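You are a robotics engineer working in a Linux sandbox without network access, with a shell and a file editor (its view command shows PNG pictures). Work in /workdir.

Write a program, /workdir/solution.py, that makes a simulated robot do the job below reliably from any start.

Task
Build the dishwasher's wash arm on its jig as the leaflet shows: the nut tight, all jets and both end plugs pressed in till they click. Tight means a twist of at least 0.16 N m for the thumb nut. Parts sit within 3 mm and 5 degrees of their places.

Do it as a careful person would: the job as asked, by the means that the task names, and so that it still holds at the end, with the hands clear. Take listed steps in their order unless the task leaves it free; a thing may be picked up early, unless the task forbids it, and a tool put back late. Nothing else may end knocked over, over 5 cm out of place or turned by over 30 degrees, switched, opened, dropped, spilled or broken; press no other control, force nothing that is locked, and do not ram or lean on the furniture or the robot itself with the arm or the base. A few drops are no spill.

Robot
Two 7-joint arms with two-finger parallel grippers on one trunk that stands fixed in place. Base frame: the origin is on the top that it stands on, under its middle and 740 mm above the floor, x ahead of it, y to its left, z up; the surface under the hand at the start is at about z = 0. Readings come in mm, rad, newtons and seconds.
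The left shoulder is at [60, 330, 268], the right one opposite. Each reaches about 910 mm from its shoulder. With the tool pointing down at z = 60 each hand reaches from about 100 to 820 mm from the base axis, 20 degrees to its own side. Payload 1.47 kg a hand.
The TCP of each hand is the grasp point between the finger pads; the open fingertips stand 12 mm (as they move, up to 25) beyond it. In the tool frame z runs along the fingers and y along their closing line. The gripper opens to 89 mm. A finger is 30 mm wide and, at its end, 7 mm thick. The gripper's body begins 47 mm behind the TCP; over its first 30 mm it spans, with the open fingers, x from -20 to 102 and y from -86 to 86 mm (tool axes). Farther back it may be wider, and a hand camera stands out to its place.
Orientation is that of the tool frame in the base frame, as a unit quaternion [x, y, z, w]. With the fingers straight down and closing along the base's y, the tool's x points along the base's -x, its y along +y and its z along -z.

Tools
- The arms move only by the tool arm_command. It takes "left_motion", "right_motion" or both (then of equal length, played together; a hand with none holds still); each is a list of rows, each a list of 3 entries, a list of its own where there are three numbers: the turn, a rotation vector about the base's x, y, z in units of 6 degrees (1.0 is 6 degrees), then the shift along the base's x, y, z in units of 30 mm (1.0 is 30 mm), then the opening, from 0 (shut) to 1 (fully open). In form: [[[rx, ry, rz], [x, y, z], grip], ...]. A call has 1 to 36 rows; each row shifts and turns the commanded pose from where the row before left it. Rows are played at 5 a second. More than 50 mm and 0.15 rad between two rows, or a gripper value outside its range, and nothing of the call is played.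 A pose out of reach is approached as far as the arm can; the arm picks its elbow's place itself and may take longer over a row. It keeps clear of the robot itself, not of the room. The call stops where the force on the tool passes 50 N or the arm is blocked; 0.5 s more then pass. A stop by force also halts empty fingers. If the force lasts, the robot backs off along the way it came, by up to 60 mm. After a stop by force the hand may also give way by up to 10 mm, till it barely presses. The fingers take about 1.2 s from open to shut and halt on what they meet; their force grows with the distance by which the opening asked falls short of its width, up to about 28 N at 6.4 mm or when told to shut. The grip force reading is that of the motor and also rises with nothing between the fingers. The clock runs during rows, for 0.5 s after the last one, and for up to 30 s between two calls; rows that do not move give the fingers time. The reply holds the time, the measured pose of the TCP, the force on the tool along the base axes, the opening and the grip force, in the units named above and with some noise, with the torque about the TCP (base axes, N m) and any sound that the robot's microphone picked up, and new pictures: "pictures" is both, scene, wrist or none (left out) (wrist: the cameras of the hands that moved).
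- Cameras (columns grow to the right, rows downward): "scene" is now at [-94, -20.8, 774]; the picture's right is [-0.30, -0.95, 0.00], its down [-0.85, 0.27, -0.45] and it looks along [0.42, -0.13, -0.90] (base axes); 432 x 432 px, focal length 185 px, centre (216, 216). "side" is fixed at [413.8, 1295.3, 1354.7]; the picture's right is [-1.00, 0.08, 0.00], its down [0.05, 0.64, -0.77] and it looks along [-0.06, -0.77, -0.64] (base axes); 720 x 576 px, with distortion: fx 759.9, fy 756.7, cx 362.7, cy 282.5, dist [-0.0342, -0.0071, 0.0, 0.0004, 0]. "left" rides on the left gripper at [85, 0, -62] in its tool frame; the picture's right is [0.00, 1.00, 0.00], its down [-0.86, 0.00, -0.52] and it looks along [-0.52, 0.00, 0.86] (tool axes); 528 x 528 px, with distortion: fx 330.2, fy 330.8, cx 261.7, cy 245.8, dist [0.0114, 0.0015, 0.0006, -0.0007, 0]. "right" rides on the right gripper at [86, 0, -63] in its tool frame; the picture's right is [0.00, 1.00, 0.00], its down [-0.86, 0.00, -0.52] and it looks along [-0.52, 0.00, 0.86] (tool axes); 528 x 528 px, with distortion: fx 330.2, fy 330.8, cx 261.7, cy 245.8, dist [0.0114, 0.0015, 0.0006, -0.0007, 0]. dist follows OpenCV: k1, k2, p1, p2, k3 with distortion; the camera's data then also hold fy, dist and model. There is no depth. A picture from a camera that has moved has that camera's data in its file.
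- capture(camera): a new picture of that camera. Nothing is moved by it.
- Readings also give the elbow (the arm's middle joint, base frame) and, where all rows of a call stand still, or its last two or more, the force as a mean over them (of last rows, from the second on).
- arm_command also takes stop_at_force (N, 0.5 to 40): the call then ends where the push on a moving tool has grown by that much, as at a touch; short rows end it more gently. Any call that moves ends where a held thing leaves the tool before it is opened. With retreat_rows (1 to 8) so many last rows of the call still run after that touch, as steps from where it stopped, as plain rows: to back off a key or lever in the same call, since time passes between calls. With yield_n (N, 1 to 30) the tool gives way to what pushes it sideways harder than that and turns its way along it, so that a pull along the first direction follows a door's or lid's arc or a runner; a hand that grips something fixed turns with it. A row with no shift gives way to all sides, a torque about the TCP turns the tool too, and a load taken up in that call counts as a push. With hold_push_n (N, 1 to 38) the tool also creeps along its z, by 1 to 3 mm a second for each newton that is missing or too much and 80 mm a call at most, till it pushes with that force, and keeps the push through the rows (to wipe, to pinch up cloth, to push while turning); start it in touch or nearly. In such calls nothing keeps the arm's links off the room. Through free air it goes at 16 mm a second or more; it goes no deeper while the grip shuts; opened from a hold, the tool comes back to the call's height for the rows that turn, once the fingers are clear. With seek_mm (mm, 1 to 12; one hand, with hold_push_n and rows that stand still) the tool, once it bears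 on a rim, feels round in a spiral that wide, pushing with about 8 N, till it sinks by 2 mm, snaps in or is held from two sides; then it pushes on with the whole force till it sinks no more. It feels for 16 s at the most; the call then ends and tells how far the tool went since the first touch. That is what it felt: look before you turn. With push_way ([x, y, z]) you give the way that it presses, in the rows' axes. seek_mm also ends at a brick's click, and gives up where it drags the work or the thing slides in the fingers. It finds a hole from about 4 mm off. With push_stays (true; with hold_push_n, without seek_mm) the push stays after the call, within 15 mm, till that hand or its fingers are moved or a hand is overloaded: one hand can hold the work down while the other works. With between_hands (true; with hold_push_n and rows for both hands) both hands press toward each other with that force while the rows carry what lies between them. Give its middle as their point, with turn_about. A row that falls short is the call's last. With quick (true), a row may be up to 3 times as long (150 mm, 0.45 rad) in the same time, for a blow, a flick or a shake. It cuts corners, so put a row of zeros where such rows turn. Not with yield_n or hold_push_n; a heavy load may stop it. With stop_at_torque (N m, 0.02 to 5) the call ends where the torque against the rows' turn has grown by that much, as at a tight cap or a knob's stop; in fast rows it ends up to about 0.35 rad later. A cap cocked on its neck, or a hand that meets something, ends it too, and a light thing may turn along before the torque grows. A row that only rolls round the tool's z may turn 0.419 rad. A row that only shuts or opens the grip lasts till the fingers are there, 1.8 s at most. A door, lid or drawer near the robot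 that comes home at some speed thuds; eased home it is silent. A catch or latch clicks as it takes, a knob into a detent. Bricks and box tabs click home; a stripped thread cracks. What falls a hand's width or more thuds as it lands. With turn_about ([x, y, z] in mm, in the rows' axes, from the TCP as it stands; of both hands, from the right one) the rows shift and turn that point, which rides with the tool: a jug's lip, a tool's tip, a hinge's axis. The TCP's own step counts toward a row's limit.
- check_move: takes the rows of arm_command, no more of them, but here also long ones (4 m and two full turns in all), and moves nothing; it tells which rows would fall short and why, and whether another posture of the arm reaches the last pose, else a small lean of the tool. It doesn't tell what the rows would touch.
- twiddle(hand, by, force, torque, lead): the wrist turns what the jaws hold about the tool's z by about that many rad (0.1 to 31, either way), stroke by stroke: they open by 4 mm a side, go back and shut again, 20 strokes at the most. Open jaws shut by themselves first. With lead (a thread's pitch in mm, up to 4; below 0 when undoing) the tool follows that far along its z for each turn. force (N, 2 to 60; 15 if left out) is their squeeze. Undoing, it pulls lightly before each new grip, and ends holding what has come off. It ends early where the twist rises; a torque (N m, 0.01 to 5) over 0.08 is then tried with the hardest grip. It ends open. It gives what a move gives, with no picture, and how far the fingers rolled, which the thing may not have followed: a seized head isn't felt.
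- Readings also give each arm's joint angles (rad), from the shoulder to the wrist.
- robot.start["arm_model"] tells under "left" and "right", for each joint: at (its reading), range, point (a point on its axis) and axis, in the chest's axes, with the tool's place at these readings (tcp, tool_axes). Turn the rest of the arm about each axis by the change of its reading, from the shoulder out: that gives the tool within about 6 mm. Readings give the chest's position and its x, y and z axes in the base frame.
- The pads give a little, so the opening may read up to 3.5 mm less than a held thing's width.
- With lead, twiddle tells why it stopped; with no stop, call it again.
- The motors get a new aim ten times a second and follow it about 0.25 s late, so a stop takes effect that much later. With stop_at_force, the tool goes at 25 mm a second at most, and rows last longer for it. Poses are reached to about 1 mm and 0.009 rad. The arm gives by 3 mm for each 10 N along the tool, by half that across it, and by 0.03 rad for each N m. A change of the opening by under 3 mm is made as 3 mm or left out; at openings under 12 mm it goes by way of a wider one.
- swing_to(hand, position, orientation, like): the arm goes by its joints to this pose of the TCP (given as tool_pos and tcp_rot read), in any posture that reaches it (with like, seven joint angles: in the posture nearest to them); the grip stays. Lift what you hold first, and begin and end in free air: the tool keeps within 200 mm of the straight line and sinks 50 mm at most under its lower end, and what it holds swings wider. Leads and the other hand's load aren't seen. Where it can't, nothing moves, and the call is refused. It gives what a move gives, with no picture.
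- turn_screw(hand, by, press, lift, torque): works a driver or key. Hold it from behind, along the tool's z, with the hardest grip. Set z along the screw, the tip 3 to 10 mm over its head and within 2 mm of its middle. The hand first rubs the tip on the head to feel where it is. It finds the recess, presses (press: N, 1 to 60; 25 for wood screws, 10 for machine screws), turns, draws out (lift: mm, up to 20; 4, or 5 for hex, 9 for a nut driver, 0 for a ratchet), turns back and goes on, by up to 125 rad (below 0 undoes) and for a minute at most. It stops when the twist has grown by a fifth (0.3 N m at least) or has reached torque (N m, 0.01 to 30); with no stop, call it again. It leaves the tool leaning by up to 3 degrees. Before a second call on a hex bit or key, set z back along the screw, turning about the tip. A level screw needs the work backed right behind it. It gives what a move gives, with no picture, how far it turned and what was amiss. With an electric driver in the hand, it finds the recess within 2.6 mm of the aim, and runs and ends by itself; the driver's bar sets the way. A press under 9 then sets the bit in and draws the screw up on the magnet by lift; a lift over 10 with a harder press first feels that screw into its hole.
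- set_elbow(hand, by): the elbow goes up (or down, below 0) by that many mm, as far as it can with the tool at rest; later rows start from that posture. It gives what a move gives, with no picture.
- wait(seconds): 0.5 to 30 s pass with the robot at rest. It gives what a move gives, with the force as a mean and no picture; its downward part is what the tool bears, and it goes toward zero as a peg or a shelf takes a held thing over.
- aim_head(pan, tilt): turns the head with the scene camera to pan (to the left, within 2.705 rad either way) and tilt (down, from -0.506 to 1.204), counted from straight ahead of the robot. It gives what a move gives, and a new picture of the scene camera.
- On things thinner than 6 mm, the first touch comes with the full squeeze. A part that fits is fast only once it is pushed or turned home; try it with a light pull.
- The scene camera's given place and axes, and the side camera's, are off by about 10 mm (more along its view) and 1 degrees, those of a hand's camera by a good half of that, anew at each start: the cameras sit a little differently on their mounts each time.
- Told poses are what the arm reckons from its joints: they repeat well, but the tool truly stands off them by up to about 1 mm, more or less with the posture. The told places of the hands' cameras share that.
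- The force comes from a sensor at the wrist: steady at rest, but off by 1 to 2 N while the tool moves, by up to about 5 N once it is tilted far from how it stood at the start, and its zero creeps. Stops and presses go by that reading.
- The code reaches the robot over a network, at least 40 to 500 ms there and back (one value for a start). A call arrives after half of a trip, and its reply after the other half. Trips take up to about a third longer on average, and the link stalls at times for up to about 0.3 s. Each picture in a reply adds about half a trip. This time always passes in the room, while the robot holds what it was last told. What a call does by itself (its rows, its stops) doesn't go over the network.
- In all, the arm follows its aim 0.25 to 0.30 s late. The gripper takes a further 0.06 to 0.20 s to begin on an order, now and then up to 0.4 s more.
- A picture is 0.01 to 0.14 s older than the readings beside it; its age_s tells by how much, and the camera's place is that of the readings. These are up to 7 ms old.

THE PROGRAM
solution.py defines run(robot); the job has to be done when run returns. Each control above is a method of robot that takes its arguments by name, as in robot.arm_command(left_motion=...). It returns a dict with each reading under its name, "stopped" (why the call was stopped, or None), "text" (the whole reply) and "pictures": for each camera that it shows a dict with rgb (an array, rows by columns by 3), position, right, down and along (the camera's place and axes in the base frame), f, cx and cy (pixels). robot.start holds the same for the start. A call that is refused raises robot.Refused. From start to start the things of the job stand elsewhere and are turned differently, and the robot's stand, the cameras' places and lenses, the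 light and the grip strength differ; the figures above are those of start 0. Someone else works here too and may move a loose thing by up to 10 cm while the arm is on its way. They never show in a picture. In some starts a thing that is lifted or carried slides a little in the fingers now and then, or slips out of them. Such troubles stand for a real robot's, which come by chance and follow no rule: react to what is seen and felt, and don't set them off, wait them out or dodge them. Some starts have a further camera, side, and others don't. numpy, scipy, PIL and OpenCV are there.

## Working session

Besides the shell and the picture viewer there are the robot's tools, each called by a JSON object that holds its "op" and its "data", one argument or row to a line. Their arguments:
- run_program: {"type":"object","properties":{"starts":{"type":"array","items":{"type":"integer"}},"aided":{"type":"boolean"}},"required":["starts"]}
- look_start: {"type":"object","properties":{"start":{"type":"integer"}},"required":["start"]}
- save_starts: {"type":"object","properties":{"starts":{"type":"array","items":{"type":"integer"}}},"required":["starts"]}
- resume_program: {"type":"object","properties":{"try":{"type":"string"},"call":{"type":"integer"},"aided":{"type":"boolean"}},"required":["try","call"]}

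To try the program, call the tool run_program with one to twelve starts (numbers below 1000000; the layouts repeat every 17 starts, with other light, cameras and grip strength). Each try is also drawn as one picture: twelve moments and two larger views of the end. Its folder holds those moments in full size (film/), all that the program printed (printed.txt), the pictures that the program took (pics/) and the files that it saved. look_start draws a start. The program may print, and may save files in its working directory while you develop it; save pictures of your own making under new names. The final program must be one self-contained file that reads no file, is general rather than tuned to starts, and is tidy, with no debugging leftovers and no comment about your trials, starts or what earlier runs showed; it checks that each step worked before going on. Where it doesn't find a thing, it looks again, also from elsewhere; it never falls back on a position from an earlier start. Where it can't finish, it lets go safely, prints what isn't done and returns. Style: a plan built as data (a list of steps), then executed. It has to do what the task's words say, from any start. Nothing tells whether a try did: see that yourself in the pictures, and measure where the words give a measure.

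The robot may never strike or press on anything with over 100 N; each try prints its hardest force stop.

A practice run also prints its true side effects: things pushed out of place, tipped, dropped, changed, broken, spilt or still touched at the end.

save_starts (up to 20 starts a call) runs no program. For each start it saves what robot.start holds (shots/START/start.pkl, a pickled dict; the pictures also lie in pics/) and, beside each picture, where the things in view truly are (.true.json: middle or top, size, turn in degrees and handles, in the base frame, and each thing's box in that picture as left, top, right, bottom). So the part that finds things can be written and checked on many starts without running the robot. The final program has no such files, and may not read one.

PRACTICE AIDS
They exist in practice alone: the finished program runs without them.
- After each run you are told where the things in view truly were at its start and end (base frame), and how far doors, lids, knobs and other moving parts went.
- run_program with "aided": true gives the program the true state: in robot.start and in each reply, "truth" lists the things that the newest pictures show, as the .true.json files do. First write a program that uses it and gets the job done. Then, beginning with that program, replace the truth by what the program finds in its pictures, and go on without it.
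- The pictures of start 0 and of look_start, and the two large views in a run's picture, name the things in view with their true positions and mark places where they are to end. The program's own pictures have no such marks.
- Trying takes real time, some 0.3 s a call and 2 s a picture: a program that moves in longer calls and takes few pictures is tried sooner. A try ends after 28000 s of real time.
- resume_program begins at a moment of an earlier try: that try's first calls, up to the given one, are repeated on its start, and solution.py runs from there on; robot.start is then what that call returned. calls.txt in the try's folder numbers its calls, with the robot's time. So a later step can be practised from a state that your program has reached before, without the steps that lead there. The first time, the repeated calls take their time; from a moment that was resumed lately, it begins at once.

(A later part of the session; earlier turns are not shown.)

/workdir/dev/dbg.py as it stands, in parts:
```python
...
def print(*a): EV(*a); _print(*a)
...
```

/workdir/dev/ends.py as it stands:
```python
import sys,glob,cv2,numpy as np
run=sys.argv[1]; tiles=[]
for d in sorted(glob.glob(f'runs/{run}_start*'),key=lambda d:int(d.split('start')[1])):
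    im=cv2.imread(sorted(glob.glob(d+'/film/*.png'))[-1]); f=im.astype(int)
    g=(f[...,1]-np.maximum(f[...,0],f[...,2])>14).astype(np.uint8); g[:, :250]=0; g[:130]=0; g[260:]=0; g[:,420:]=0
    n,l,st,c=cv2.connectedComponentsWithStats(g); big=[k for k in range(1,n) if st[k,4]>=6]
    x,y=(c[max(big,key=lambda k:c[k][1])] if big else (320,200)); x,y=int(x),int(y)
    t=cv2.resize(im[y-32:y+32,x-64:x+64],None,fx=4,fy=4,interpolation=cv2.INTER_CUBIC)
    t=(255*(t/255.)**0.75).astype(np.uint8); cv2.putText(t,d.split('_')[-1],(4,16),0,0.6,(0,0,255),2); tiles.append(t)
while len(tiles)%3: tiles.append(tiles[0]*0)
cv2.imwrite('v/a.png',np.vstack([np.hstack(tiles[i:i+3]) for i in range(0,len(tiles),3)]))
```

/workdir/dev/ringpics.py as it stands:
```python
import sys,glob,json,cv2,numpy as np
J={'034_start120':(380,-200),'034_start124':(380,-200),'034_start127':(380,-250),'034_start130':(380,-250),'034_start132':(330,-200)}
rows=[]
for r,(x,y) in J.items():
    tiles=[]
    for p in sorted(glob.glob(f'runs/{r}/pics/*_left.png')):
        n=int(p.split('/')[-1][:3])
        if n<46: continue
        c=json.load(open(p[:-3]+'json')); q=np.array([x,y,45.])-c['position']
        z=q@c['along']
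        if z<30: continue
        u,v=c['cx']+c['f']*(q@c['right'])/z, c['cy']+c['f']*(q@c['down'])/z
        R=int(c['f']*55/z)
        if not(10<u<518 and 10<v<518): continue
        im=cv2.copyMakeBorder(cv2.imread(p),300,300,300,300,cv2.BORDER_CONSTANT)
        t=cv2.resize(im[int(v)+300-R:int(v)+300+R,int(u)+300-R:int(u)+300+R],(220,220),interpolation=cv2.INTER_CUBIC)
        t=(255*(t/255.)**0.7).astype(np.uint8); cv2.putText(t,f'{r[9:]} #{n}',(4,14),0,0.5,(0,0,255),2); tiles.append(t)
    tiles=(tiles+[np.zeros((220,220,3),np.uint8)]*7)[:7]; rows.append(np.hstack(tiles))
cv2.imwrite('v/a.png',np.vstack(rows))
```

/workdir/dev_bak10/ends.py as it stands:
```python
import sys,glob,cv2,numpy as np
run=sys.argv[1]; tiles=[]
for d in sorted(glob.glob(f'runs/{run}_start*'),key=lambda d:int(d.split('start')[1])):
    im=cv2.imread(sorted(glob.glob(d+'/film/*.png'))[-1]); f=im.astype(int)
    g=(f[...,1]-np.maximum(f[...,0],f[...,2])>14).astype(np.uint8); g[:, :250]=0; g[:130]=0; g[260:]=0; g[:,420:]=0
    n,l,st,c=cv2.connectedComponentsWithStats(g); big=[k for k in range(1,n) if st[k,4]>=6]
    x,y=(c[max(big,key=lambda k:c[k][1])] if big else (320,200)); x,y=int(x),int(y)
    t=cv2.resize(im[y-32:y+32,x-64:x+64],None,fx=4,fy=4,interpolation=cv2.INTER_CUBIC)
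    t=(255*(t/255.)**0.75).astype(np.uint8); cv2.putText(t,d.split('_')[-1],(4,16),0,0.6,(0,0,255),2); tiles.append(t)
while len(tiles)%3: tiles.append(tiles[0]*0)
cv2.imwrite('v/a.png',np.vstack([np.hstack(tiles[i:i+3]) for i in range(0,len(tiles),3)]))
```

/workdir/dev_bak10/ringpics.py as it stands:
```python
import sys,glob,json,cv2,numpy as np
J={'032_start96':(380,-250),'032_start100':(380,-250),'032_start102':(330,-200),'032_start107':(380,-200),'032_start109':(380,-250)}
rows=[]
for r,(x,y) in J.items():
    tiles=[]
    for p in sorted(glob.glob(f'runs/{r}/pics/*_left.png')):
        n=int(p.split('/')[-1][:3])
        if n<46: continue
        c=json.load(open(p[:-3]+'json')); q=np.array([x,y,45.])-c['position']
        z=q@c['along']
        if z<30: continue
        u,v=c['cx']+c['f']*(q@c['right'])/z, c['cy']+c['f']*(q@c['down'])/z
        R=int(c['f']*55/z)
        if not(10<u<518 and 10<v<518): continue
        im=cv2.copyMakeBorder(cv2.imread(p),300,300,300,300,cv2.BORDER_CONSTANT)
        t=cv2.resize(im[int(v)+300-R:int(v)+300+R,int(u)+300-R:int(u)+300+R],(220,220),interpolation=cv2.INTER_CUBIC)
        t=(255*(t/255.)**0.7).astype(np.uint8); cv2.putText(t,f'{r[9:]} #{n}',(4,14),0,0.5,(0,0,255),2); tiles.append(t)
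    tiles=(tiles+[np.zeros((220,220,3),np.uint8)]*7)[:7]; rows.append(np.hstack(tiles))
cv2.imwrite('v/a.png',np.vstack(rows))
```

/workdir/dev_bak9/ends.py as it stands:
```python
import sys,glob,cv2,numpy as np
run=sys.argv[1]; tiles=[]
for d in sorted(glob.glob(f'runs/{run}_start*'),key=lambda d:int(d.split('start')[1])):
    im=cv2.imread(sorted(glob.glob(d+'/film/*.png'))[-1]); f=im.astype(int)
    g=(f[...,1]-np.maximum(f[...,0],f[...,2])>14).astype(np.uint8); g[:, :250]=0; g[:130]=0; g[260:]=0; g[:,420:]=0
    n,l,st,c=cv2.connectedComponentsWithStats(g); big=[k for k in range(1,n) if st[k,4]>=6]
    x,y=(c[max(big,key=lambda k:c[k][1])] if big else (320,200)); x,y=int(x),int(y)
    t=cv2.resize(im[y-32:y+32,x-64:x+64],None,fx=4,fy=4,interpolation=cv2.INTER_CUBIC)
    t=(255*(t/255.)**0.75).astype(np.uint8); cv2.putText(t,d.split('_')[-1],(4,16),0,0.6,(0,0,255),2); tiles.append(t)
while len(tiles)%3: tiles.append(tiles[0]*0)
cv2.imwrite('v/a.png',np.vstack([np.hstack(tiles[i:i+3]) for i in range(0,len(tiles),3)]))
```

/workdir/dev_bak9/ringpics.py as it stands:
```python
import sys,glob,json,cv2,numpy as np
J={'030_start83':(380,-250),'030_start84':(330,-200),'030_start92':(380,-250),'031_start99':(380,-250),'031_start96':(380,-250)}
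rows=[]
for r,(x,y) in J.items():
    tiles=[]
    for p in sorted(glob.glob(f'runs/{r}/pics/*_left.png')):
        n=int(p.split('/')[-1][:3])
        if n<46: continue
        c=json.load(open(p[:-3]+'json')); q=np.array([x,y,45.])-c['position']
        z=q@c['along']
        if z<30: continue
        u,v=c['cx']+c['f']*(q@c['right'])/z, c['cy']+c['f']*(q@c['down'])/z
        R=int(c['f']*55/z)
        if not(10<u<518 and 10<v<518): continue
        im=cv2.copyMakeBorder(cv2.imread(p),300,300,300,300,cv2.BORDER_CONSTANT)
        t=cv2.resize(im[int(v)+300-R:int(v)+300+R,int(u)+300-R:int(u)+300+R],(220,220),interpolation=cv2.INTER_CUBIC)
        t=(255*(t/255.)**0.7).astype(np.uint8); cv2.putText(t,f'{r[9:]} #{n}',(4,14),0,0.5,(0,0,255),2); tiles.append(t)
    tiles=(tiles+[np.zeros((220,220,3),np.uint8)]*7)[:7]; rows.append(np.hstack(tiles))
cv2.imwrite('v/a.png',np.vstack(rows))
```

View /workdir/v/b.png

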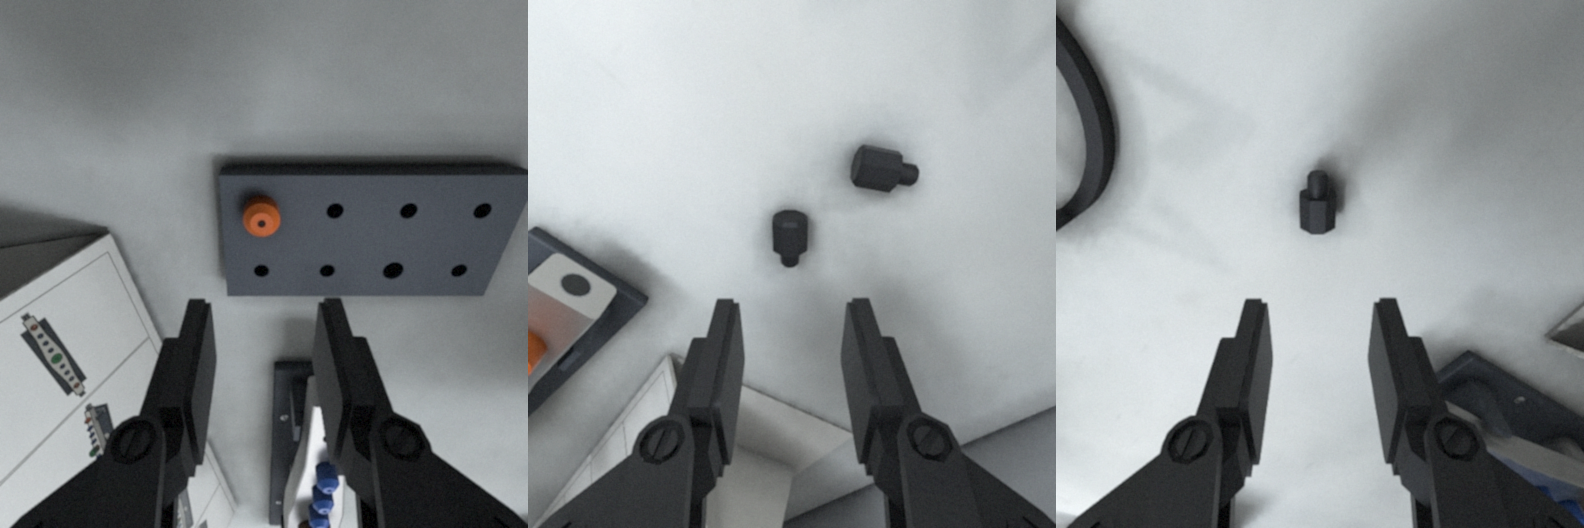

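{"op": "run_program", "data": {
  "starts": [134,135,136,137,138,139,140,141,142,143,144,145]
}}

```text
start 134: the program ran to its end; ended at 756 s after 414 calls; force stops 0; side effects: none; picture: runs/035_start134/film.png
truly, at the start (base frame, mm): wash arm middle [293.0, -286.0, 12.0], turned -91.0 degrees; bearing ring middle [278.0, 25.0, 5.0], turned 158.0 degrees; bearing ring middle [183.0, -164.0, 5.0], turned 33.0 degrees; blue jet middle [299.0, -518.0, 19.0], turned -90.0 degrees; blue jet middle [343.0, -562.0, 19.0], turned -90.0 degrees; blue jet middle [387.0, -518.0, 19.0], turned -90.0 degrees; blue jet middle [387.0, -562.0, 19.0], turned -90.0 degrees; blue jet middle [431.0, -518.0, 19.0], turned -90.0 degrees; blue jet middle [299.0, -562.0, 19.0], turned -90.0 degrees; orange jet middle [343.0, -518.0, 19.0], turned -90.0 degrees; orange jet middle [431.0, -562.0, 19.0], turned -90.0 degrees; end plug middle [381.0, -75.0, 10.0], turned -94.0 degrees; end plug middle [481.0, 66.0, 10.0], turned -64.0 degrees; thumb nut middle [284.0, 118.0, 9.0], turned -151.0 degrees; wash arm leaflet middle [604.0, -187.0, 133.0], turned -91.0 degrees; pan support middle [395.0, 250.0, 31.0], turned -70.0 degrees
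truly, at the end (base frame, mm): wash arm middle [380.0, -249.0, 51.0], turned -90.0 degrees; bearing ring middle [380.0, -250.0, 68.0], turned 159.0 degrees; bearing ring middle [380.0, -250.0, 35.0], turned 33.0 degrees; blue jet middle [380.0, -207.0, 66.0], turned 0.0 degrees; blue jet middle [380.0, -326.0, 66.0], turned -89.0 degrees; blue jet middle [380.0, -137.0, 66.0], turned -179.0 degrees; blue jet middle [380.0, -291.0, 66.0], turned -29.0 degrees; blue jet middle [380.0, -172.0, 66.0], turned -89.0 degrees; blue jet middle [380.0, -361.0, 66.0], turned -89.0 degrees; orange jet middle [380.0, -97.0, 66.0], turned -90.0 degrees; orange jet middle [380.0, -401.0, 66.0], turned -90.0 degrees; end plug middle [379.0, -55.0, 51.0], turned 180.0 degrees; end plug middle [381.0, -444.0, 51.0], turned 0.0 degrees; thumb nut middle [380.0, -250.0, 82.0], turned -150.0 degrees; spill ring middle [395.0, 409.0, 9.0], turned -90.0 degrees; pan support middle [395.0, 250.0, 31.0], turned -70.0 degrees
The wash arm is built.

start 135: the program ran to its end; ended at 830 s after 487 calls; force stops 0; side effects: none; picture: runs/035_start135/film.png
truly, at the start (base frame, mm): wash arm middle [197.0, -238.0, 12.0], turned -86.0 degrees; bearing ring middle [186.0, 4.0, 5.0], turned 135.0 degrees; bearing ring middle [470.0, 119.0, 5.0], turned -171.0 degrees; blue jet middle [249.0, -468.0, 19.0], turned -90.0 degrees; blue jet middle [293.0, -512.0, 19.0], turned -90.0 degrees; blue jet middle [337.0, -468.0, 19.0], turned -90.0 degrees; blue jet middle [337.0, -512.0, 19.0], turned -90.0 degrees; blue jet middle [381.0, -468.0, 19.0], turned -90.0 degrees; blue jet middle [249.0, -512.0, 19.0], turned -90.0 degrees; orange jet middle [293.0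, -468.0, 19.0], turned -90.0 degrees; orange jet middle [381.0, -512.0, 19.0], turned -90.0 degrees; end plug middle [423.0, 63.0, 10.0], turned -116.0 degrees; end plug middle [399.0, 126.0, 10.0], turned -40.0 degrees; thumb nut middle [238.0, 109.0, 9.0], turned 130.0 degrees; wash arm leaflet middle [533.0, -208.0, 133.0], turned -84.0 degrees; pan support middle [345.0, 300.0, 31.0], turned -70.0 degrees
truly, at the end (base frame, mm): wash arm middle [330.0, -199.0, 51.0], turned -90.0 degrees; bearing ring middle [330.0, -200.0, 35.0], turned 134.0 degrees; bearing ring middle [330.0, -200.0, 68.0], turned -58.0 degrees; blue jet middle [330.0, -157.0, 66.0], turned -1.0 degrees; blue jet middle [329.0, -276.0, 66.0], turned -90.0 degrees; blue jet middle [330.0, -87.0, 66.0], turned 179.0 degrees; blue jet middle [330.0, -241.0, 66.0], turned -30.0 degrees; blue jet middle [330.0, -122.0, 66.0], turned -111.0 degrees; blue jet middle [329.0, -311.0, 66.0], turned -90.0 degrees; orange jet middle [330.0, -47.0, 66.0], turned -90.0 degrees; orange jet middle [329.0, -351.0, 66.0], turned -90.0 degrees; end plug middle [330.0, -5.0, 51.0], turned 180.0 degrees; end plug middle [329.0, -394.0, 51.0], turned 0.0 degrees; thumb nut middle [330.0, -200.0, 82.0], turned 133.0 degrees; pan support middle [345.0, 300.0, 31.0], turned -70.0 degrees; spill ring middle [345.0, 459.0, 9.0], turned -90.0 degrees
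upper ring: the fingers missed the bearing ring
upper ring: the bearing ring slipped out
upper ring: the bearing ring slipped out
The wash arm is built.

start 136: the program ran to its end; ended at 739 s after 424 calls; force stops 0; side effects: none; picture: runs/035_start136/film.png
truly, at the start (base frame, mm): wash arm middle [241.0, -221.0, 12.0], turned -88.0 degrees; bearing ring middle [242.0, 63.0, 5.0], turned 36.0 degrees; bearing ring middle [147.0, 42.0, 5.0], turned -150.0 degrees; blue jet middle [249.0, -468.0, 19.0], turned -90.0 degrees; blue jet middle [293.0, -512.0, 19.0], turned -90.0 degrees; blue jet middle [337.0, -468.0, 19.0], turned -90.0 degrees; blue jet middle [337.0, -512.0, 19.0], turned -90.0 degrees; blue jet middle [381.0, -468.0, 19.0], turned -90.0 degrees; blue jet middle [249.0, -512.0, 19.0], turned -90.0 degrees; orange jet middle [293.0, -468.0, 19.0], turned -90.0 degrees; orange jet middle [381.0, -512.0, 19.0], turned -90.0 degrees; end plug middle [447.0, 33.0, 10.0], turned -94.0 degrees; end plug middle [495.0, 150.0, 10.0], turned -85.0 degrees; thumb nut middle [434.0, -157.0, 9.0], turned -172.0 degrees; wash arm leaflet middle [582.0, -138.0, 133.0], turned -90.0 degrees; pan support middle [345.0, 300.0, 31.0], turned -70.0 degrees
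truly, at the end (base frame, mm): wash arm middle [330.0, -199.0, 51.0], turned -90.0 degrees; bearing ring middle [330.0, -200.0, 35.0], turned 36.0 degrees; bearing ring middle [330.0, -200.0, 68.0], turned -134.0 degrees; blue jet middle [330.0, -157.0, 66.0], turned 0.0 degrees; blue jet middle [330.0, -276.0, 66.0], turned -90.0 degrees; blue jet middle [330.0, -87.0, 66.0], turned 180.0 degrees; blue jet middle [330.0, -241.0, 66.0], turned -30.0 degrees; blue jet middle [330.0, -122.0, 66.0], turned -90.0 degrees; blue jet middle [330.0, -311.0, 66.0], turned -90.0 degrees; orange jet middle [330.0, -47.0, 66.0], turned -90.0 degrees; orange jet middle [330.0, -351.0, 66.0], turned -89.0 degrees; end plug middle [330.0, -5.0, 51.0], turned 180.0 degrees; end plug middle [331.0, -394.0, 51.0], turned 0.0 degrees; thumb nut middle [330.0, -200.0, 82.0], turned -169.0 degrees; pan support middle [345.0, 300.0, 31.0], turned -70.0 degrees; spill ring middle [345.0, 459.0, 9.0], turned -90.0 degrees
The wash arm is built.

start 137: the program ran to its end; ended at 804 s after 418 calls; force stops 0; side effects: none; picture: runs/035_start137/film.png
truly, at the start (base frame, mm): wash arm middle [214.0, -205.0, 12.0], turned -74.0 degrees; bearing ring middle [288.0, 26.0, 5.0], turned -147.0 degrees; bearing ring middle [105.0, 27.0, 5.0], turned -138.0 degrees; blue jet middle [299.0, -468.0, 19.0], turned -90.0 degrees; blue jet middle [343.0, -512.0, 19.0], turned -90.0 degrees; blue jet middle [387.0, -468.0, 19.0], turned -90.0 degrees; blue jet middle [387.0, -512.0, 19.0], turned -90.0 degrees; blue jet middle [431.0, -468.0, 19.0], turned -90.0 degrees; blue jet middle [299.0, -512.0, 19.0], turned -90.0 degrees; orange jet middle [343.0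, -468.0, 19.0], turned -90.0 degrees; orange jet middle [431.0, -512.0, 19.0], turned -90.0 degrees; end plug middle [439.0, 21.0, 10.0], turned -114.0 degrees; end plug middle [470.0, 100.0, 10.0], turned -95.0 degrees; thumb nut middle [463.0, -62.0, 9.0], turned 79.0 degrees; wash arm leaflet middle [614.0, -91.0, 133.0], turned -87.0 degrees
truly, at the end (base frame, mm): wash arm middle [380.0, -199.0, 51.0], turned -90.0 degrees; bearing ring middle [380.0, -200.0, 35.0], turned -149.0 degrees; bearing ring middle [380.0, -199.0, 68.0], turned 131.0 degrees; blue jet middle [380.0, -157.0, 66.0], turned 180.0 degrees; blue jet middle [380.0, -276.0, 66.0], turned -90.0 degrees; blue jet middle [380.0, -87.0, 66.0], turned 166.0 degrees; blue jet middle [380.0, -241.0, 66.0], turned -30.0 degrees; blue jet middle [380.0, -122.0, 66.0], turned -90.0 degrees; blue jet middle [380.0, -311.0, 66.0], turned -105.0 degrees; orange jet middle [380.0, -47.0, 66.0], turned -91.0 degrees; orange jet middle [380.0, -351.0, 66.0], turned -90.0 degrees; end plug middle [380.0, -5.0, 51.0], turned 180.0 degrees; end plug middle [380.0, -395.0, 51.0], turned 0.0 degrees; thumb nut middle [380.0, -200.0, 82.0], turned 141.0 degrees; pan support middle [395.0, 300.0, 31.0], turned -70.0 degrees; spill ring middle [395.0, 459.0, 9.0], turned -90.0 degrees
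The wash arm is built.

start 138: the program ran to its end; ended at 811 s after 468 calls; force stops 0; side effects: none; picture: runs/035_start138/film.png
truly, at the start (base frame, mm): wash arm middle [206.0, -242.0, 12.0], turned 85.0 degrees; bearing ring middle [394.0, 52.0, 5.0], turned 98.0 degrees; bearing ring middle [214.0, 38.0, 5.0], turned -173.0 degrees; blue jet middle [299.0, -518.0, 19.0], turned -90.0 degrees; blue jet middle [343.0, -562.0, 19.0], turned -90.0 degrees; blue jet middle [387.0, -518.0, 19.0], turned -90.0 degrees; blue jet middle [387.0, -562.0, 19.0], turned -90.0 degrees; blue jet middle [431.0, -518.0, 19.0], turned -90.0 degrees; blue jet middle [299.0, -562.0, 19.0], turned -90.0 degrees; orange jet middle [343.0, -518.0, 19.0], turned -90.0 degrees; orange jet middle [431.0, -562.0, 19.0], turned -90.0 degrees; end plug middle [535.0, -31.0, 10.0], turned -146.0 degrees; end plug middle [445.0, 15.0, 10.0], turned -99.0 degrees; thumb nut middle [292.0, -71.0, 9.0], turned -148.0 degrees; wash arm leaflet middle [586.0, -311.0, 133.0], turned -92.0 degrees; pan support middle [395.0, 250.0, 31.0], turned -70.0 degrees
truly, at the end (base frame, mm): wash arm middle [380.0, -249.0, 51.0], turned 90.0 degrees; bearing ring middle [380.0, -249.0, 68.0], turned -173.0 degrees; blue jet middle [380.0, -326.0, 66.0], turned -90.0 degrees; blue jet middle [380.0, -291.0, 66.0], turned -30.0 degrees; blue jet middle [380.0, -361.0, 66.0], turned -90.0 degrees; orange jet middle [380.0, -401.0, 66.0], turned -90.0 degrees; end plug middle [380.0, -55.0, 51.0], turned 180.0 degrees; end plug middle [379.0, -444.0, 51.0], turned 0.0 degrees; thumb nut middle [380.0, -250.0, 82.0], turned 47.0 degrees; spill ring middle [395.0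, 409.0, 9.0], turned -90.0 degrees; wash arm leaflet middle [586.0, -311.0, 133.0], turned -92.0 degrees; pan support middle [395.0, 250.0, 31.0], turned -70.0 degrees; large burner cap middle [228.0, 430.0, 8.0], turned -90.0 degrees; small burner head middle [228.0, 340.0, 13.0], turned 75.0 degrees
blue jet at 77 mm: the blue jet slipped out
The wash arm is built.

start 139: the program ran to its end; ended at 881 s after 462 calls; force stops 0; side effects: none; picture: runs/035_start139/film.png
truly, at the start (base frame, mm): wash arm middle [185.0, -208.0, 12.0], turned -92.0 degrees; bearing ring middle [384.0, -34.0, 5.0], turned -64.0 degrees; bearing ring middle [195.0, 75.0, 5.0], turned -50.0 degrees; blue jet middle [249.0, -468.0, 19.0], turned -90.0 degrees; blue jet middle [293.0, -512.0, 19.0], turned -90.0 degrees; blue jet middle [337.0, -468.0, 19.0], turned -90.0 degrees; blue jet middle [337.0, -512.0, 19.0], turned -90.0 degrees; blue jet middle [381.0, -468.0, 19.0], turned -90.0 degrees; blue jet middle [249.0, -512.0, 19.0], turned -90.0 degrees; orange jet middle [293.0, -468.0, 19.0], turned -90.0 degrees; orange jet middle [381.0, -512.0, 19.0], turned -90.0 degrees; end plug middle [273.0, -52.0, 10.0], turned -88.0 degrees; end plug middle [346.0, 171.0, 10.0], turned -48.0 degrees; thumb nut middle [481.0, 129.0, 9.0], turned -20.0 degrees; wash arm leaflet middle [545.0, -186.0, 133.0], turned -87.0 degrees
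truly, at the end (base frame, mm): wash arm middle [330.0, -199.0, 51.0], turned -90.0 degrees; bearing ring middle [330.0, -200.0, 35.0], turned -18.0 degrees; bearing ring middle [330.0, -200.0, 68.0], turned -50.0 degrees; blue jet middle [330.0, -157.0, 66.0], turned 0.0 degrees; blue jet middle [331.0, -276.0, 66.0], turned -90.0 degrees; blue jet middle [329.0, -87.0, 66.0], turned -180.0 degrees; blue jet middle [330.0, -241.0, 66.0], turned -29.0 degrees; blue jet middle [329.0, -122.0, 66.0], turned -90.0 degrees; blue jet middle [331.0, -311.0, 66.0], turned -89.0 degrees; orange jet middle [329.0, -47.0, 66.0], turned -90.0 degrees; orange jet middle [331.0, -351.0, 66.0], turned -89.0 degrees; end plug middle [329.0, -5.0, 51.0], turned -180.0 degrees; end plug middle [331.0, -394.0, 51.0], turned 0.0 degrees; thumb nut middle [330.0, -200.0, 82.0], turned 2.0 degrees; pan support middle [345.0, 300.0, 31.0], turned -70.0 degrees; spill ring middle [345.0, 459.0, 9.0], turned -90.0 degrees
end plug at 190 mm: the end plug is not where it was
The wash arm is built.

start 140: the program ran to its end; ended at 755 s after 430 calls; force stops 0; side effects: none; picture: runs/035_start140/film.png
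truly, at the start (base frame, mm): wash arm middle [227.0, -214.0, 12.0], turned -93.0 degrees; bearing ring middle [132.0, -15.0, 5.0], turned 121.0 degrees; bearing ring middle [325.0, 42.0, 5.0], turned 10.0 degrees; blue jet middle [249.0, -468.0, 19.0], turned -90.0 degrees; blue jet middle [293.0, -512.0, 19.0], turned -90.0 degrees; blue jet middle [337.0, -468.0, 19.0], turned -90.0 degrees; blue jet middle [337.0, -512.0, 19.0], turned -90.0 degrees; blue jet middle [381.0, -468.0, 19.0], turned -90.0 degrees; blue jet middle [249.0, -512.0, 19.0], turned -90.0 degrees; orange jet middle [293.0, -468.0, 19.0], turned -90.0 degrees; orange jet middle [381.0, -512.0, 19.0], turned -90.0 degrees; end plug middle [473.0, 90.0, 10.0], turned -85.0 degrees; end plug middle [402.0, 176.0, 10.0], turned -103.0 degrees; thumb nut middle [425.0, -139.0, 9.0], turned -126.0 degrees; wash arm leaflet middle [571.0, -198.0, 133.0], turned -92.0 degrees
truly, at the end (base frame, mm): wash arm middle [330.0, -199.0, 51.0], turned -90.0 degrees; bearing ring middle [330.0, -200.0, 68.0], turned 180.0 degrees; blue jet middle [330.0, -157.0, 66.0], turned -1.0 degrees; blue jet middle [330.0, -276.0, 66.0], turned -90.0 degrees; blue jet middle [330.0, -87.0, 66.0], turned -180.0 degrees; blue jet middle [330.0, -241.0, 66.0], turned -29.0 degrees; blue jet middle [330.0, -122.0, 66.0], turned -91.0 degrees; blue jet middle [330.0, -311.0, 66.0], turned -89.0 degrees; orange jet middle [331.0, -47.0, 66.0], turned -90.0 degrees; orange jet middle [330.0, -351.0, 66.0], turned -91.0 degrees; end plug middle [331.0, -5.0, 51.0], turned 179.0 degrees; end plug middle [330.0, -394.0, 51.0], turned 0.0 degrees; thumb nut middle [330.0, -200.0, 82.0], turned -47.0 degrees; pan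 support middle [345.0, 300.0, 31.0], turned -70.0 degrees; spill ring middle [345.0, 459.0, 9.0], turned -90.0 degrees; small burner head middle [178.0, 390.0, 13.0], turned 75.0 degrees
The wash arm is built.

start 141: the program ran to its end; ended at 734 s after 457 calls; force stops 0; side effects: none; picture: runs/035_start141/film.png
truly, at the start (base frame, mm): wash arm middle [251.0, -231.0, 12.0], turned -79.0 degrees; bearing ring middle [336.0, 19.0, 5.0], turned -25.0 degrees; bearing ring middle [191.0, 56.0, 5.0], turned -73.0 degrees; blue jet middle [299.0, -468.0, 19.0], turned -90.0 degrees; blue jet middle [343.0, -512.0, 19.0], turned -90.0 degrees; blue jet middle [387.0, -468.0, 19.0], turned -90.0 degrees; blue jet middle [387.0, -512.0, 19.0], turned -90.0 degrees; blue jet middle [431.0, -468.0, 19.0], turned -90.0 degrees; blue jet middle [299.0, -512.0, 19.0], turned -90.0 degrees; orange jet middle [343.0, -468.0, 19.0], turned -90.0 degrees; orange jet middle [431.0, -512.0, 19.0], turned -90.0 degrees; end plug middle [452.0, 64.0, 10.0], turned -134.0 degrees; end plug middle [456.0, 130.0, 10.0], turned -55.0 degrees; thumb nut middle [323.0, 85.0, 9.0], turned 98.0 degrees; wash arm leaflet middle [590.0, -267.0, 133.0], turned -80.0 degrees; pan support middle [395.0, 300.0, 31.0], turned -70.0 degrees
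truly, at the end (base frame, mm): wash arm middle [380.0, -199.0, 51.0], turned -90.0 degrees; bearing ring middle [380.0, -200.0, 68.0], turned -24.0 degrees; blue jet middle [380.0, -157.0, 66.0], turned -179.0 degrees; blue jet middle [380.0, -276.0, 66.0], turned -90.0 degrees; blue jet middle [379.0, -87.0, 66.0], turned 180.0 degrees; blue jet middle [380.0, -241.0, 66.0], turned -29.0 degrees; blue jet middle [380.0, -122.0, 66.0], turned -90.0 degrees; blue jet middle [380.0, -311.0, 66.0], turned -90.0 degrees; orange jet middle [379.0, -47.0, 66.0], turned -90.0 degrees; orange jet middle [380.0, -351.0, 66.0], turned -90.0 degrees; end plug middle [379.0, -5.0, 51.0], turned -180.0 degrees; end plug middle [380.0, -394.0, 51.0], turned 0.0 degrees; thumb nut middle [380.0, -200.0, 82.0], turned 100.0 degrees; pan support middle [395.0, 300.0, 31.0], turned -70.0 degrees; spill ring middle [395.0, 459.0, 9.0], turned -90.0 degrees; wash arm leaflet middle [590.0, -267.0, 133.0], turned -80.0 degrees
upper ring: the bearing ring slipped out
The wash arm is built.

start 142: the program ran to its end; ended at 778 s after 440 calls; force stops 0; side effects: none; picture: runs/035_start142/film.png
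truly, at the start (base frame, mm): wash arm middle [284.0, -246.0, 12.0], turned -94.0 degrees; bearing ring middle [236.0, 88.0, 5.0], turned 103.0 degrees; bearing ring middle [181.0, -190.0, 5.0], turned -8.0 degrees; blue jet middle [299.0, -518.0, 19.0], turned -90.0 degrees; blue jet middle [343.0, -562.0, 19.0], turned -90.0 degrees; blue jet middle [387.0, -518.0, 19.0], turned -90.0 degrees; blue jet middle [387.0, -562.0, 19.0], turned -90.0 degrees; blue jet middle [431.0, -518.0, 19.0], turned -90.0 degrees; blue jet middle [299.0, -562.0, 19.0], turned -90.0 degrees; orange jet middle [343.0, -518.0, 19.0], turned -90.0 degrees; orange jet middle [431.0, -562.0, 19.0], turned -90.0 degrees; end plug middle [391.0, -53.0, 10.0], turned -105.0 degrees; end plug middle [473.0, -39.0, 10.0], turned -79.0 degrees; thumb nut middle [464.0, -180.0, 9.0], turned 62.0 degrees; pan support middle [395.0, 250.0, 31.0], turned -70.0 degrees; wash arm leaflet middle [616.0, -276.0, 133.0], turned -87.0 degrees
truly, at the end (base frame, mm): wash arm middle [380.0, -249.0, 51.0], turned -90.0 degrees; bearing ring middle [380.0, -250.0, 68.0], turned 102.0 degrees; bearing ring middle [380.0, -249.0, 35.0], turned -9.0 degrees; blue jet middle [380.0, -207.0, 66.0], turned 0.0 degrees; blue jet middle [381.0, -326.0, 66.0], turned -90.0 degrees; blue jet middle [379.0, -137.0, 66.0], turned 180.0 degrees; blue jet middle [380.0, -291.0, 66.0], turned -29.0 degrees; blue jet middle [379.0, -172.0, 66.0], turned -89.0 degrees; blue jet middle [381.0, -361.0, 66.0], turned -90.0 degrees; orange jet middle [379.0, -97.0, 66.0], turned -90.0 degrees; orange jet middle [381.0, -401.0, 66.0], turned -89.0 degrees; end plug middle [381.0, -444.0, 51.0], turned 0.0 degrees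; end plug middle [379.0, -55.0, 51.0], turned -180.0 degrees; thumb nut middle [380.0, -250.0, 82.0], turned 77.0 degrees; spill ring middle [395.0, 409.0, 9.0], turned -90.0 degrees; pan support middle [395.0, 250.0, 31.0], turned -70.0 degrees
clear the way for the wash arm: the fingers missed the thumb nut
The wash arm is built.

start 143: the program ran to its end; ended at 887 s after 420 calls; force stops 0; side effects: none; picture: runs/035_start143/film.png
truly, at the start (base frame, mm): wash arm middle [237.0, -280.0, 12.0], turned -75.0 degrees; bearing ring middle [225.0, 87.0, 5.0], turned 124.0 degrees; bearing ring middle [355.0, 31.0, 5.0], turned -166.0 degrees; blue jet middle [299.0, -518.0, 19.0], turned -90.0 degrees; blue jet middle [343.0, -562.0, 19.0], turned -90.0 degrees; blue jet middle [387.0, -518.0, 19.0], turned -90.0 degrees; blue jet middle [387.0, -562.0, 19.0], turned -90.0 degrees; blue jet middle [431.0, -518.0, 19.0], turned -90.0 degrees; blue jet middle [299.0, -562.0, 19.0], turned -90.0 degrees; orange jet middle [343.0, -518.0, 19.0], turned -90.0 degrees; orange jet middle [431.0, -562.0, 19.0], turned -90.0 degrees; end plug middle [396.0, -62.0, 10.0], turned -151.0 degrees; end plug middle [435.0, -1.0, 10.0], turned -91.0 degrees; thumb nut middle [266.0, 8.0, 9.0], turned 150.0 degrees; wash arm leaflet middle [585.0, -182.0, 133.0], turned -92.0 degrees
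truly, at the end (base frame, mm): wash arm middle [380.0, -249.0, 51.0], turned -90.0 degrees; bearing ring middle [380.0, -250.0, 68.0], turned 124.0 degrees; bearing ring middle [380.0, -250.0, 35.0], turned -163.0 degrees; blue jet middle [380.0, -207.0, 66.0], turned -1.0 degrees; blue jet middle [380.0, -326.0, 66.0], turned -90.0 degrees; blue jet middle [380.0, -137.0, 66.0], turned 180.0 degrees; blue jet middle [380.0, -291.0, 66.0], turned -30.0 degrees; blue jet middle [380.0, -172.0, 66.0], turned -91.0 degrees; blue jet middle [380.0, -361.0, 66.0], turned -90.0 degrees; orange jet middle [380.0, -97.0, 66.0], turned -90.0 degrees; orange jet middle [379.0, -401.0, 66.0], turned -90.0 degrees; end plug middle [379.0, -444.0, 51.0], turned 0.0 degrees; end plug middle [381.0, -55.0, 51.0], turned 180.0 degrees; thumb nut middle [380.0, -250.0, 82.0], turned 158.0 degrees; spill ring middle [395.0, 409.0, 9.0], turned -90.0 degrees; pan support middle [395.0, 250.0, 31.0], turned -70.0 degrees
The wash arm is built.

start 144: the program ran to its end; ended at 925 s after 522 calls; force stops 0; side effects: none; picture: runs/035_start144/film.png
truly, at the start (base frame, mm): wash arm middle [232.0, -283.0, 12.0], turned -103.0 degrees; bearing ring middle [336.0, 124.0, 5.0], turned 146.0 degrees; bearing ring middle [106.0, -50.0, 5.0], turned 63.0 degrees; blue jet middle [299.0, -518.0, 19.0], turned -90.0 degrees; blue jet middle [343.0, -562.0, 19.0], turned -90.0 degrees; blue jet middle [387.0, -518.0, 19.0], turned -90.0 degrees; blue jet middle [387.0, -562.0, 19.0], turned -90.0 degrees; blue jet middle [431.0, -518.0, 19.0], turned -90.0 degrees; blue jet middle [299.0, -562.0, 19.0], turned -90.0 degrees; orange jet middle [343.0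, -518.0, 19.0], turned -90.0 degrees; orange jet middle [431.0, -562.0, 19.0], turned -90.0 degrees; end plug middle [443.0, 28.0, 10.0], turned -96.0 degrees; end plug middle [552.0, 94.0, 10.0], turned -79.0 degrees; thumb nut middle [453.0, -120.0, 9.0], turned 103.0 degrees; wash arm leaflet middle [608.0, -297.0, 133.0], turned -87.0 degrees
truly, at the end (base frame, mm): wash arm middle [380.0, -249.0, 51.0], turned -90.0 degrees; bearing ring middle [380.0, -250.0, 68.0], turned 146.0 degrees; blue jet middle [380.0, -326.0, 66.0], turned -90.0 degrees; blue jet middle [380.0, -291.0, 66.0], turned -30.0 degrees; blue jet middle [380.0, -361.0, 66.0], turned -90.0 degrees; orange jet middle [380.0, -401.0, 66.0], turned -90.0 degrees; end plug middle [381.0, -55.0, 51.0], turned 180.0 degrees; end plug middle [380.0, -444.0, 51.0], turned 0.0 degrees; thumb nut middle [380.0, -250.0, 82.0], turned -173.0 degrees; spill ring middle [395.0, 409.0, 9.0], turned -90.0 degrees; wash arm leaflet middle [608.0, -297.0, 133.0], turned -87.0 degrees; pan support middle [395.0, 250.0, 31.0], turned -70.0 degrees; large burner cap middle [228.0, 430.0, 8.0], turned -90.0 degrees; small burner head middle [228.0, 340.0, 13.0], turned 75.0 degrees
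lower ring: the fingers missed the bearing ring
orange jet at 152 mm: the orange jet slipped out
orange jet at 152 mm: the orange jet is not where it was
orange jet at 152 mm: the orange jet is not where it was
The wash arm is built.

start 145: the program ran to its end; ended at 764 s after 429 calls; force stops 0; side effects: none; picture: runs/035_start145/film.png
truly, at the start (base frame, mm): wash arm middle [268.0, -238.0, 12.0], turned -81.0 degrees; bearing ring middle [416.0, 47.0, 5.0], turned -102.0 degrees; bearing ring middle [240.0, 2.0, 5.0], turned 35.0 degrees; blue jet middle [299.0, -468.0, 19.0], turned -90.0 degrees; blue jet middle [343.0, -512.0, 19.0], turned -90.0 degrees; blue jet middle [387.0, -468.0, 19.0], turned -90.0 degrees; blue jet middle [387.0, -512.0, 19.0], turned -90.0 degrees; blue jet middle [431.0, -468.0, 19.0], turned -90.0 degrees; blue jet middle [299.0, -512.0, 19.0], turned -90.0 degrees; orange jet middle [343.0, -468.0, 19.0], turned -90.0 degrees; orange jet middle [431.0, -512.0, 19.0], turned -90.0 degrees; end plug middle [400.0, -20.0, 10.0], turned -104.0 degrees; end plug middle [420.0, 160.0, 10.0], turned -25.0 degrees; thumb nut middle [649.0, 71.0, 9.0], turned -114.0 degrees; wash arm leaflet middle [581.0, -251.0, 133.0], turned -92.0 degrees; pan support middle [395.0, 300.0, 31.0], turned -70.0 degrees
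truly, at the end (base frame, mm): wash arm middle [380.0, -200.0, 51.0], turned -90.0 degrees; bearing ring middle [380.0, -200.0, 68.0], turned -101.0 degrees; bearing ring middle [380.0, -200.0, 35.0], turned 35.0 degrees; blue jet middle [380.0, -158.0, 66.0], turned -180.0 degrees; blue jet middle [380.0, -277.0, 66.0], turned -90.0 degrees; blue jet middle [379.0, -88.0, 66.0], turned 180.0 degrees; blue jet middle [380.0, -242.0, 66.0], turned -30.0 degrees; blue jet middle [380.0, -123.0, 66.0], turned -90.0 degrees; blue jet middle [381.0, -312.0, 66.0], turned -90.0 degrees; orange jet middle [379.0, -48.0, 66.0], turned -89.0 degrees; orange jet middle [381.0, -352.0, 66.0], turned -90.0 degrees; end plug middle [379.0, -5.0, 51.0], turned -180.0 degrees; end plug middle [381.0, -394.0, 51.0], turned 0.0 degrees; thumb nut middle [380.0, -200.0, 82.0], turned -67.0 degrees; pan support middle [395.0, 300.0, 31.0], turned -70.0 degrees; spill ring middle [395.0, 459.0, 9.0], turned -90.0 degrees
The wash arm is built.
```

```bash
cd /workdir && python3 dev/ends.py 035 && cp v/a.png v/c.png && sed -i "s/^J=.*/J={'035_start138':(380,-250),'035_start140':(330,-200),'035_start141':(380,-200),'035_start144':(380,-250)}/" dev/ringpics.py && python3 dev/ringpics.py && python3 - <<'EOF'
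import cv2,numpy as np,glob
F=sorted(glob.glob('runs/034_start124/film/*.png')); print(F)
t=[cv2.resize(cv2.imread(f)[150:330,230:370],None,fx=4,fy=4,interpolation=cv2.INTER_CUBIC) for f in F[-3:]]
cv2.imwrite('v/b.png',(255*(np.hstack(t)/255.)**0.7).astype(np.uint8))
EOF
```

```text
['runs/034_start124/film/00_0s.png', 'runs/034_start124/film/01_24s.png', 'runs/034_start124/film/02_46s.png', 'runs/034_start124/film/03_71s.png', 'runs/034_start124/film/04_96s.png', 'runs/034_start124/film/05_117s.png', 'runs/034_start124/film/06_152s.png', 'runs/034_start124/film/07_322s.png', 'runs/034_start124/film/08_399s.png', 'runs/034_start124/film/09_494s.png', 'runs/034_start124/film/10_582s.png', 'runs/034_start124/film/11_690s.png']
```

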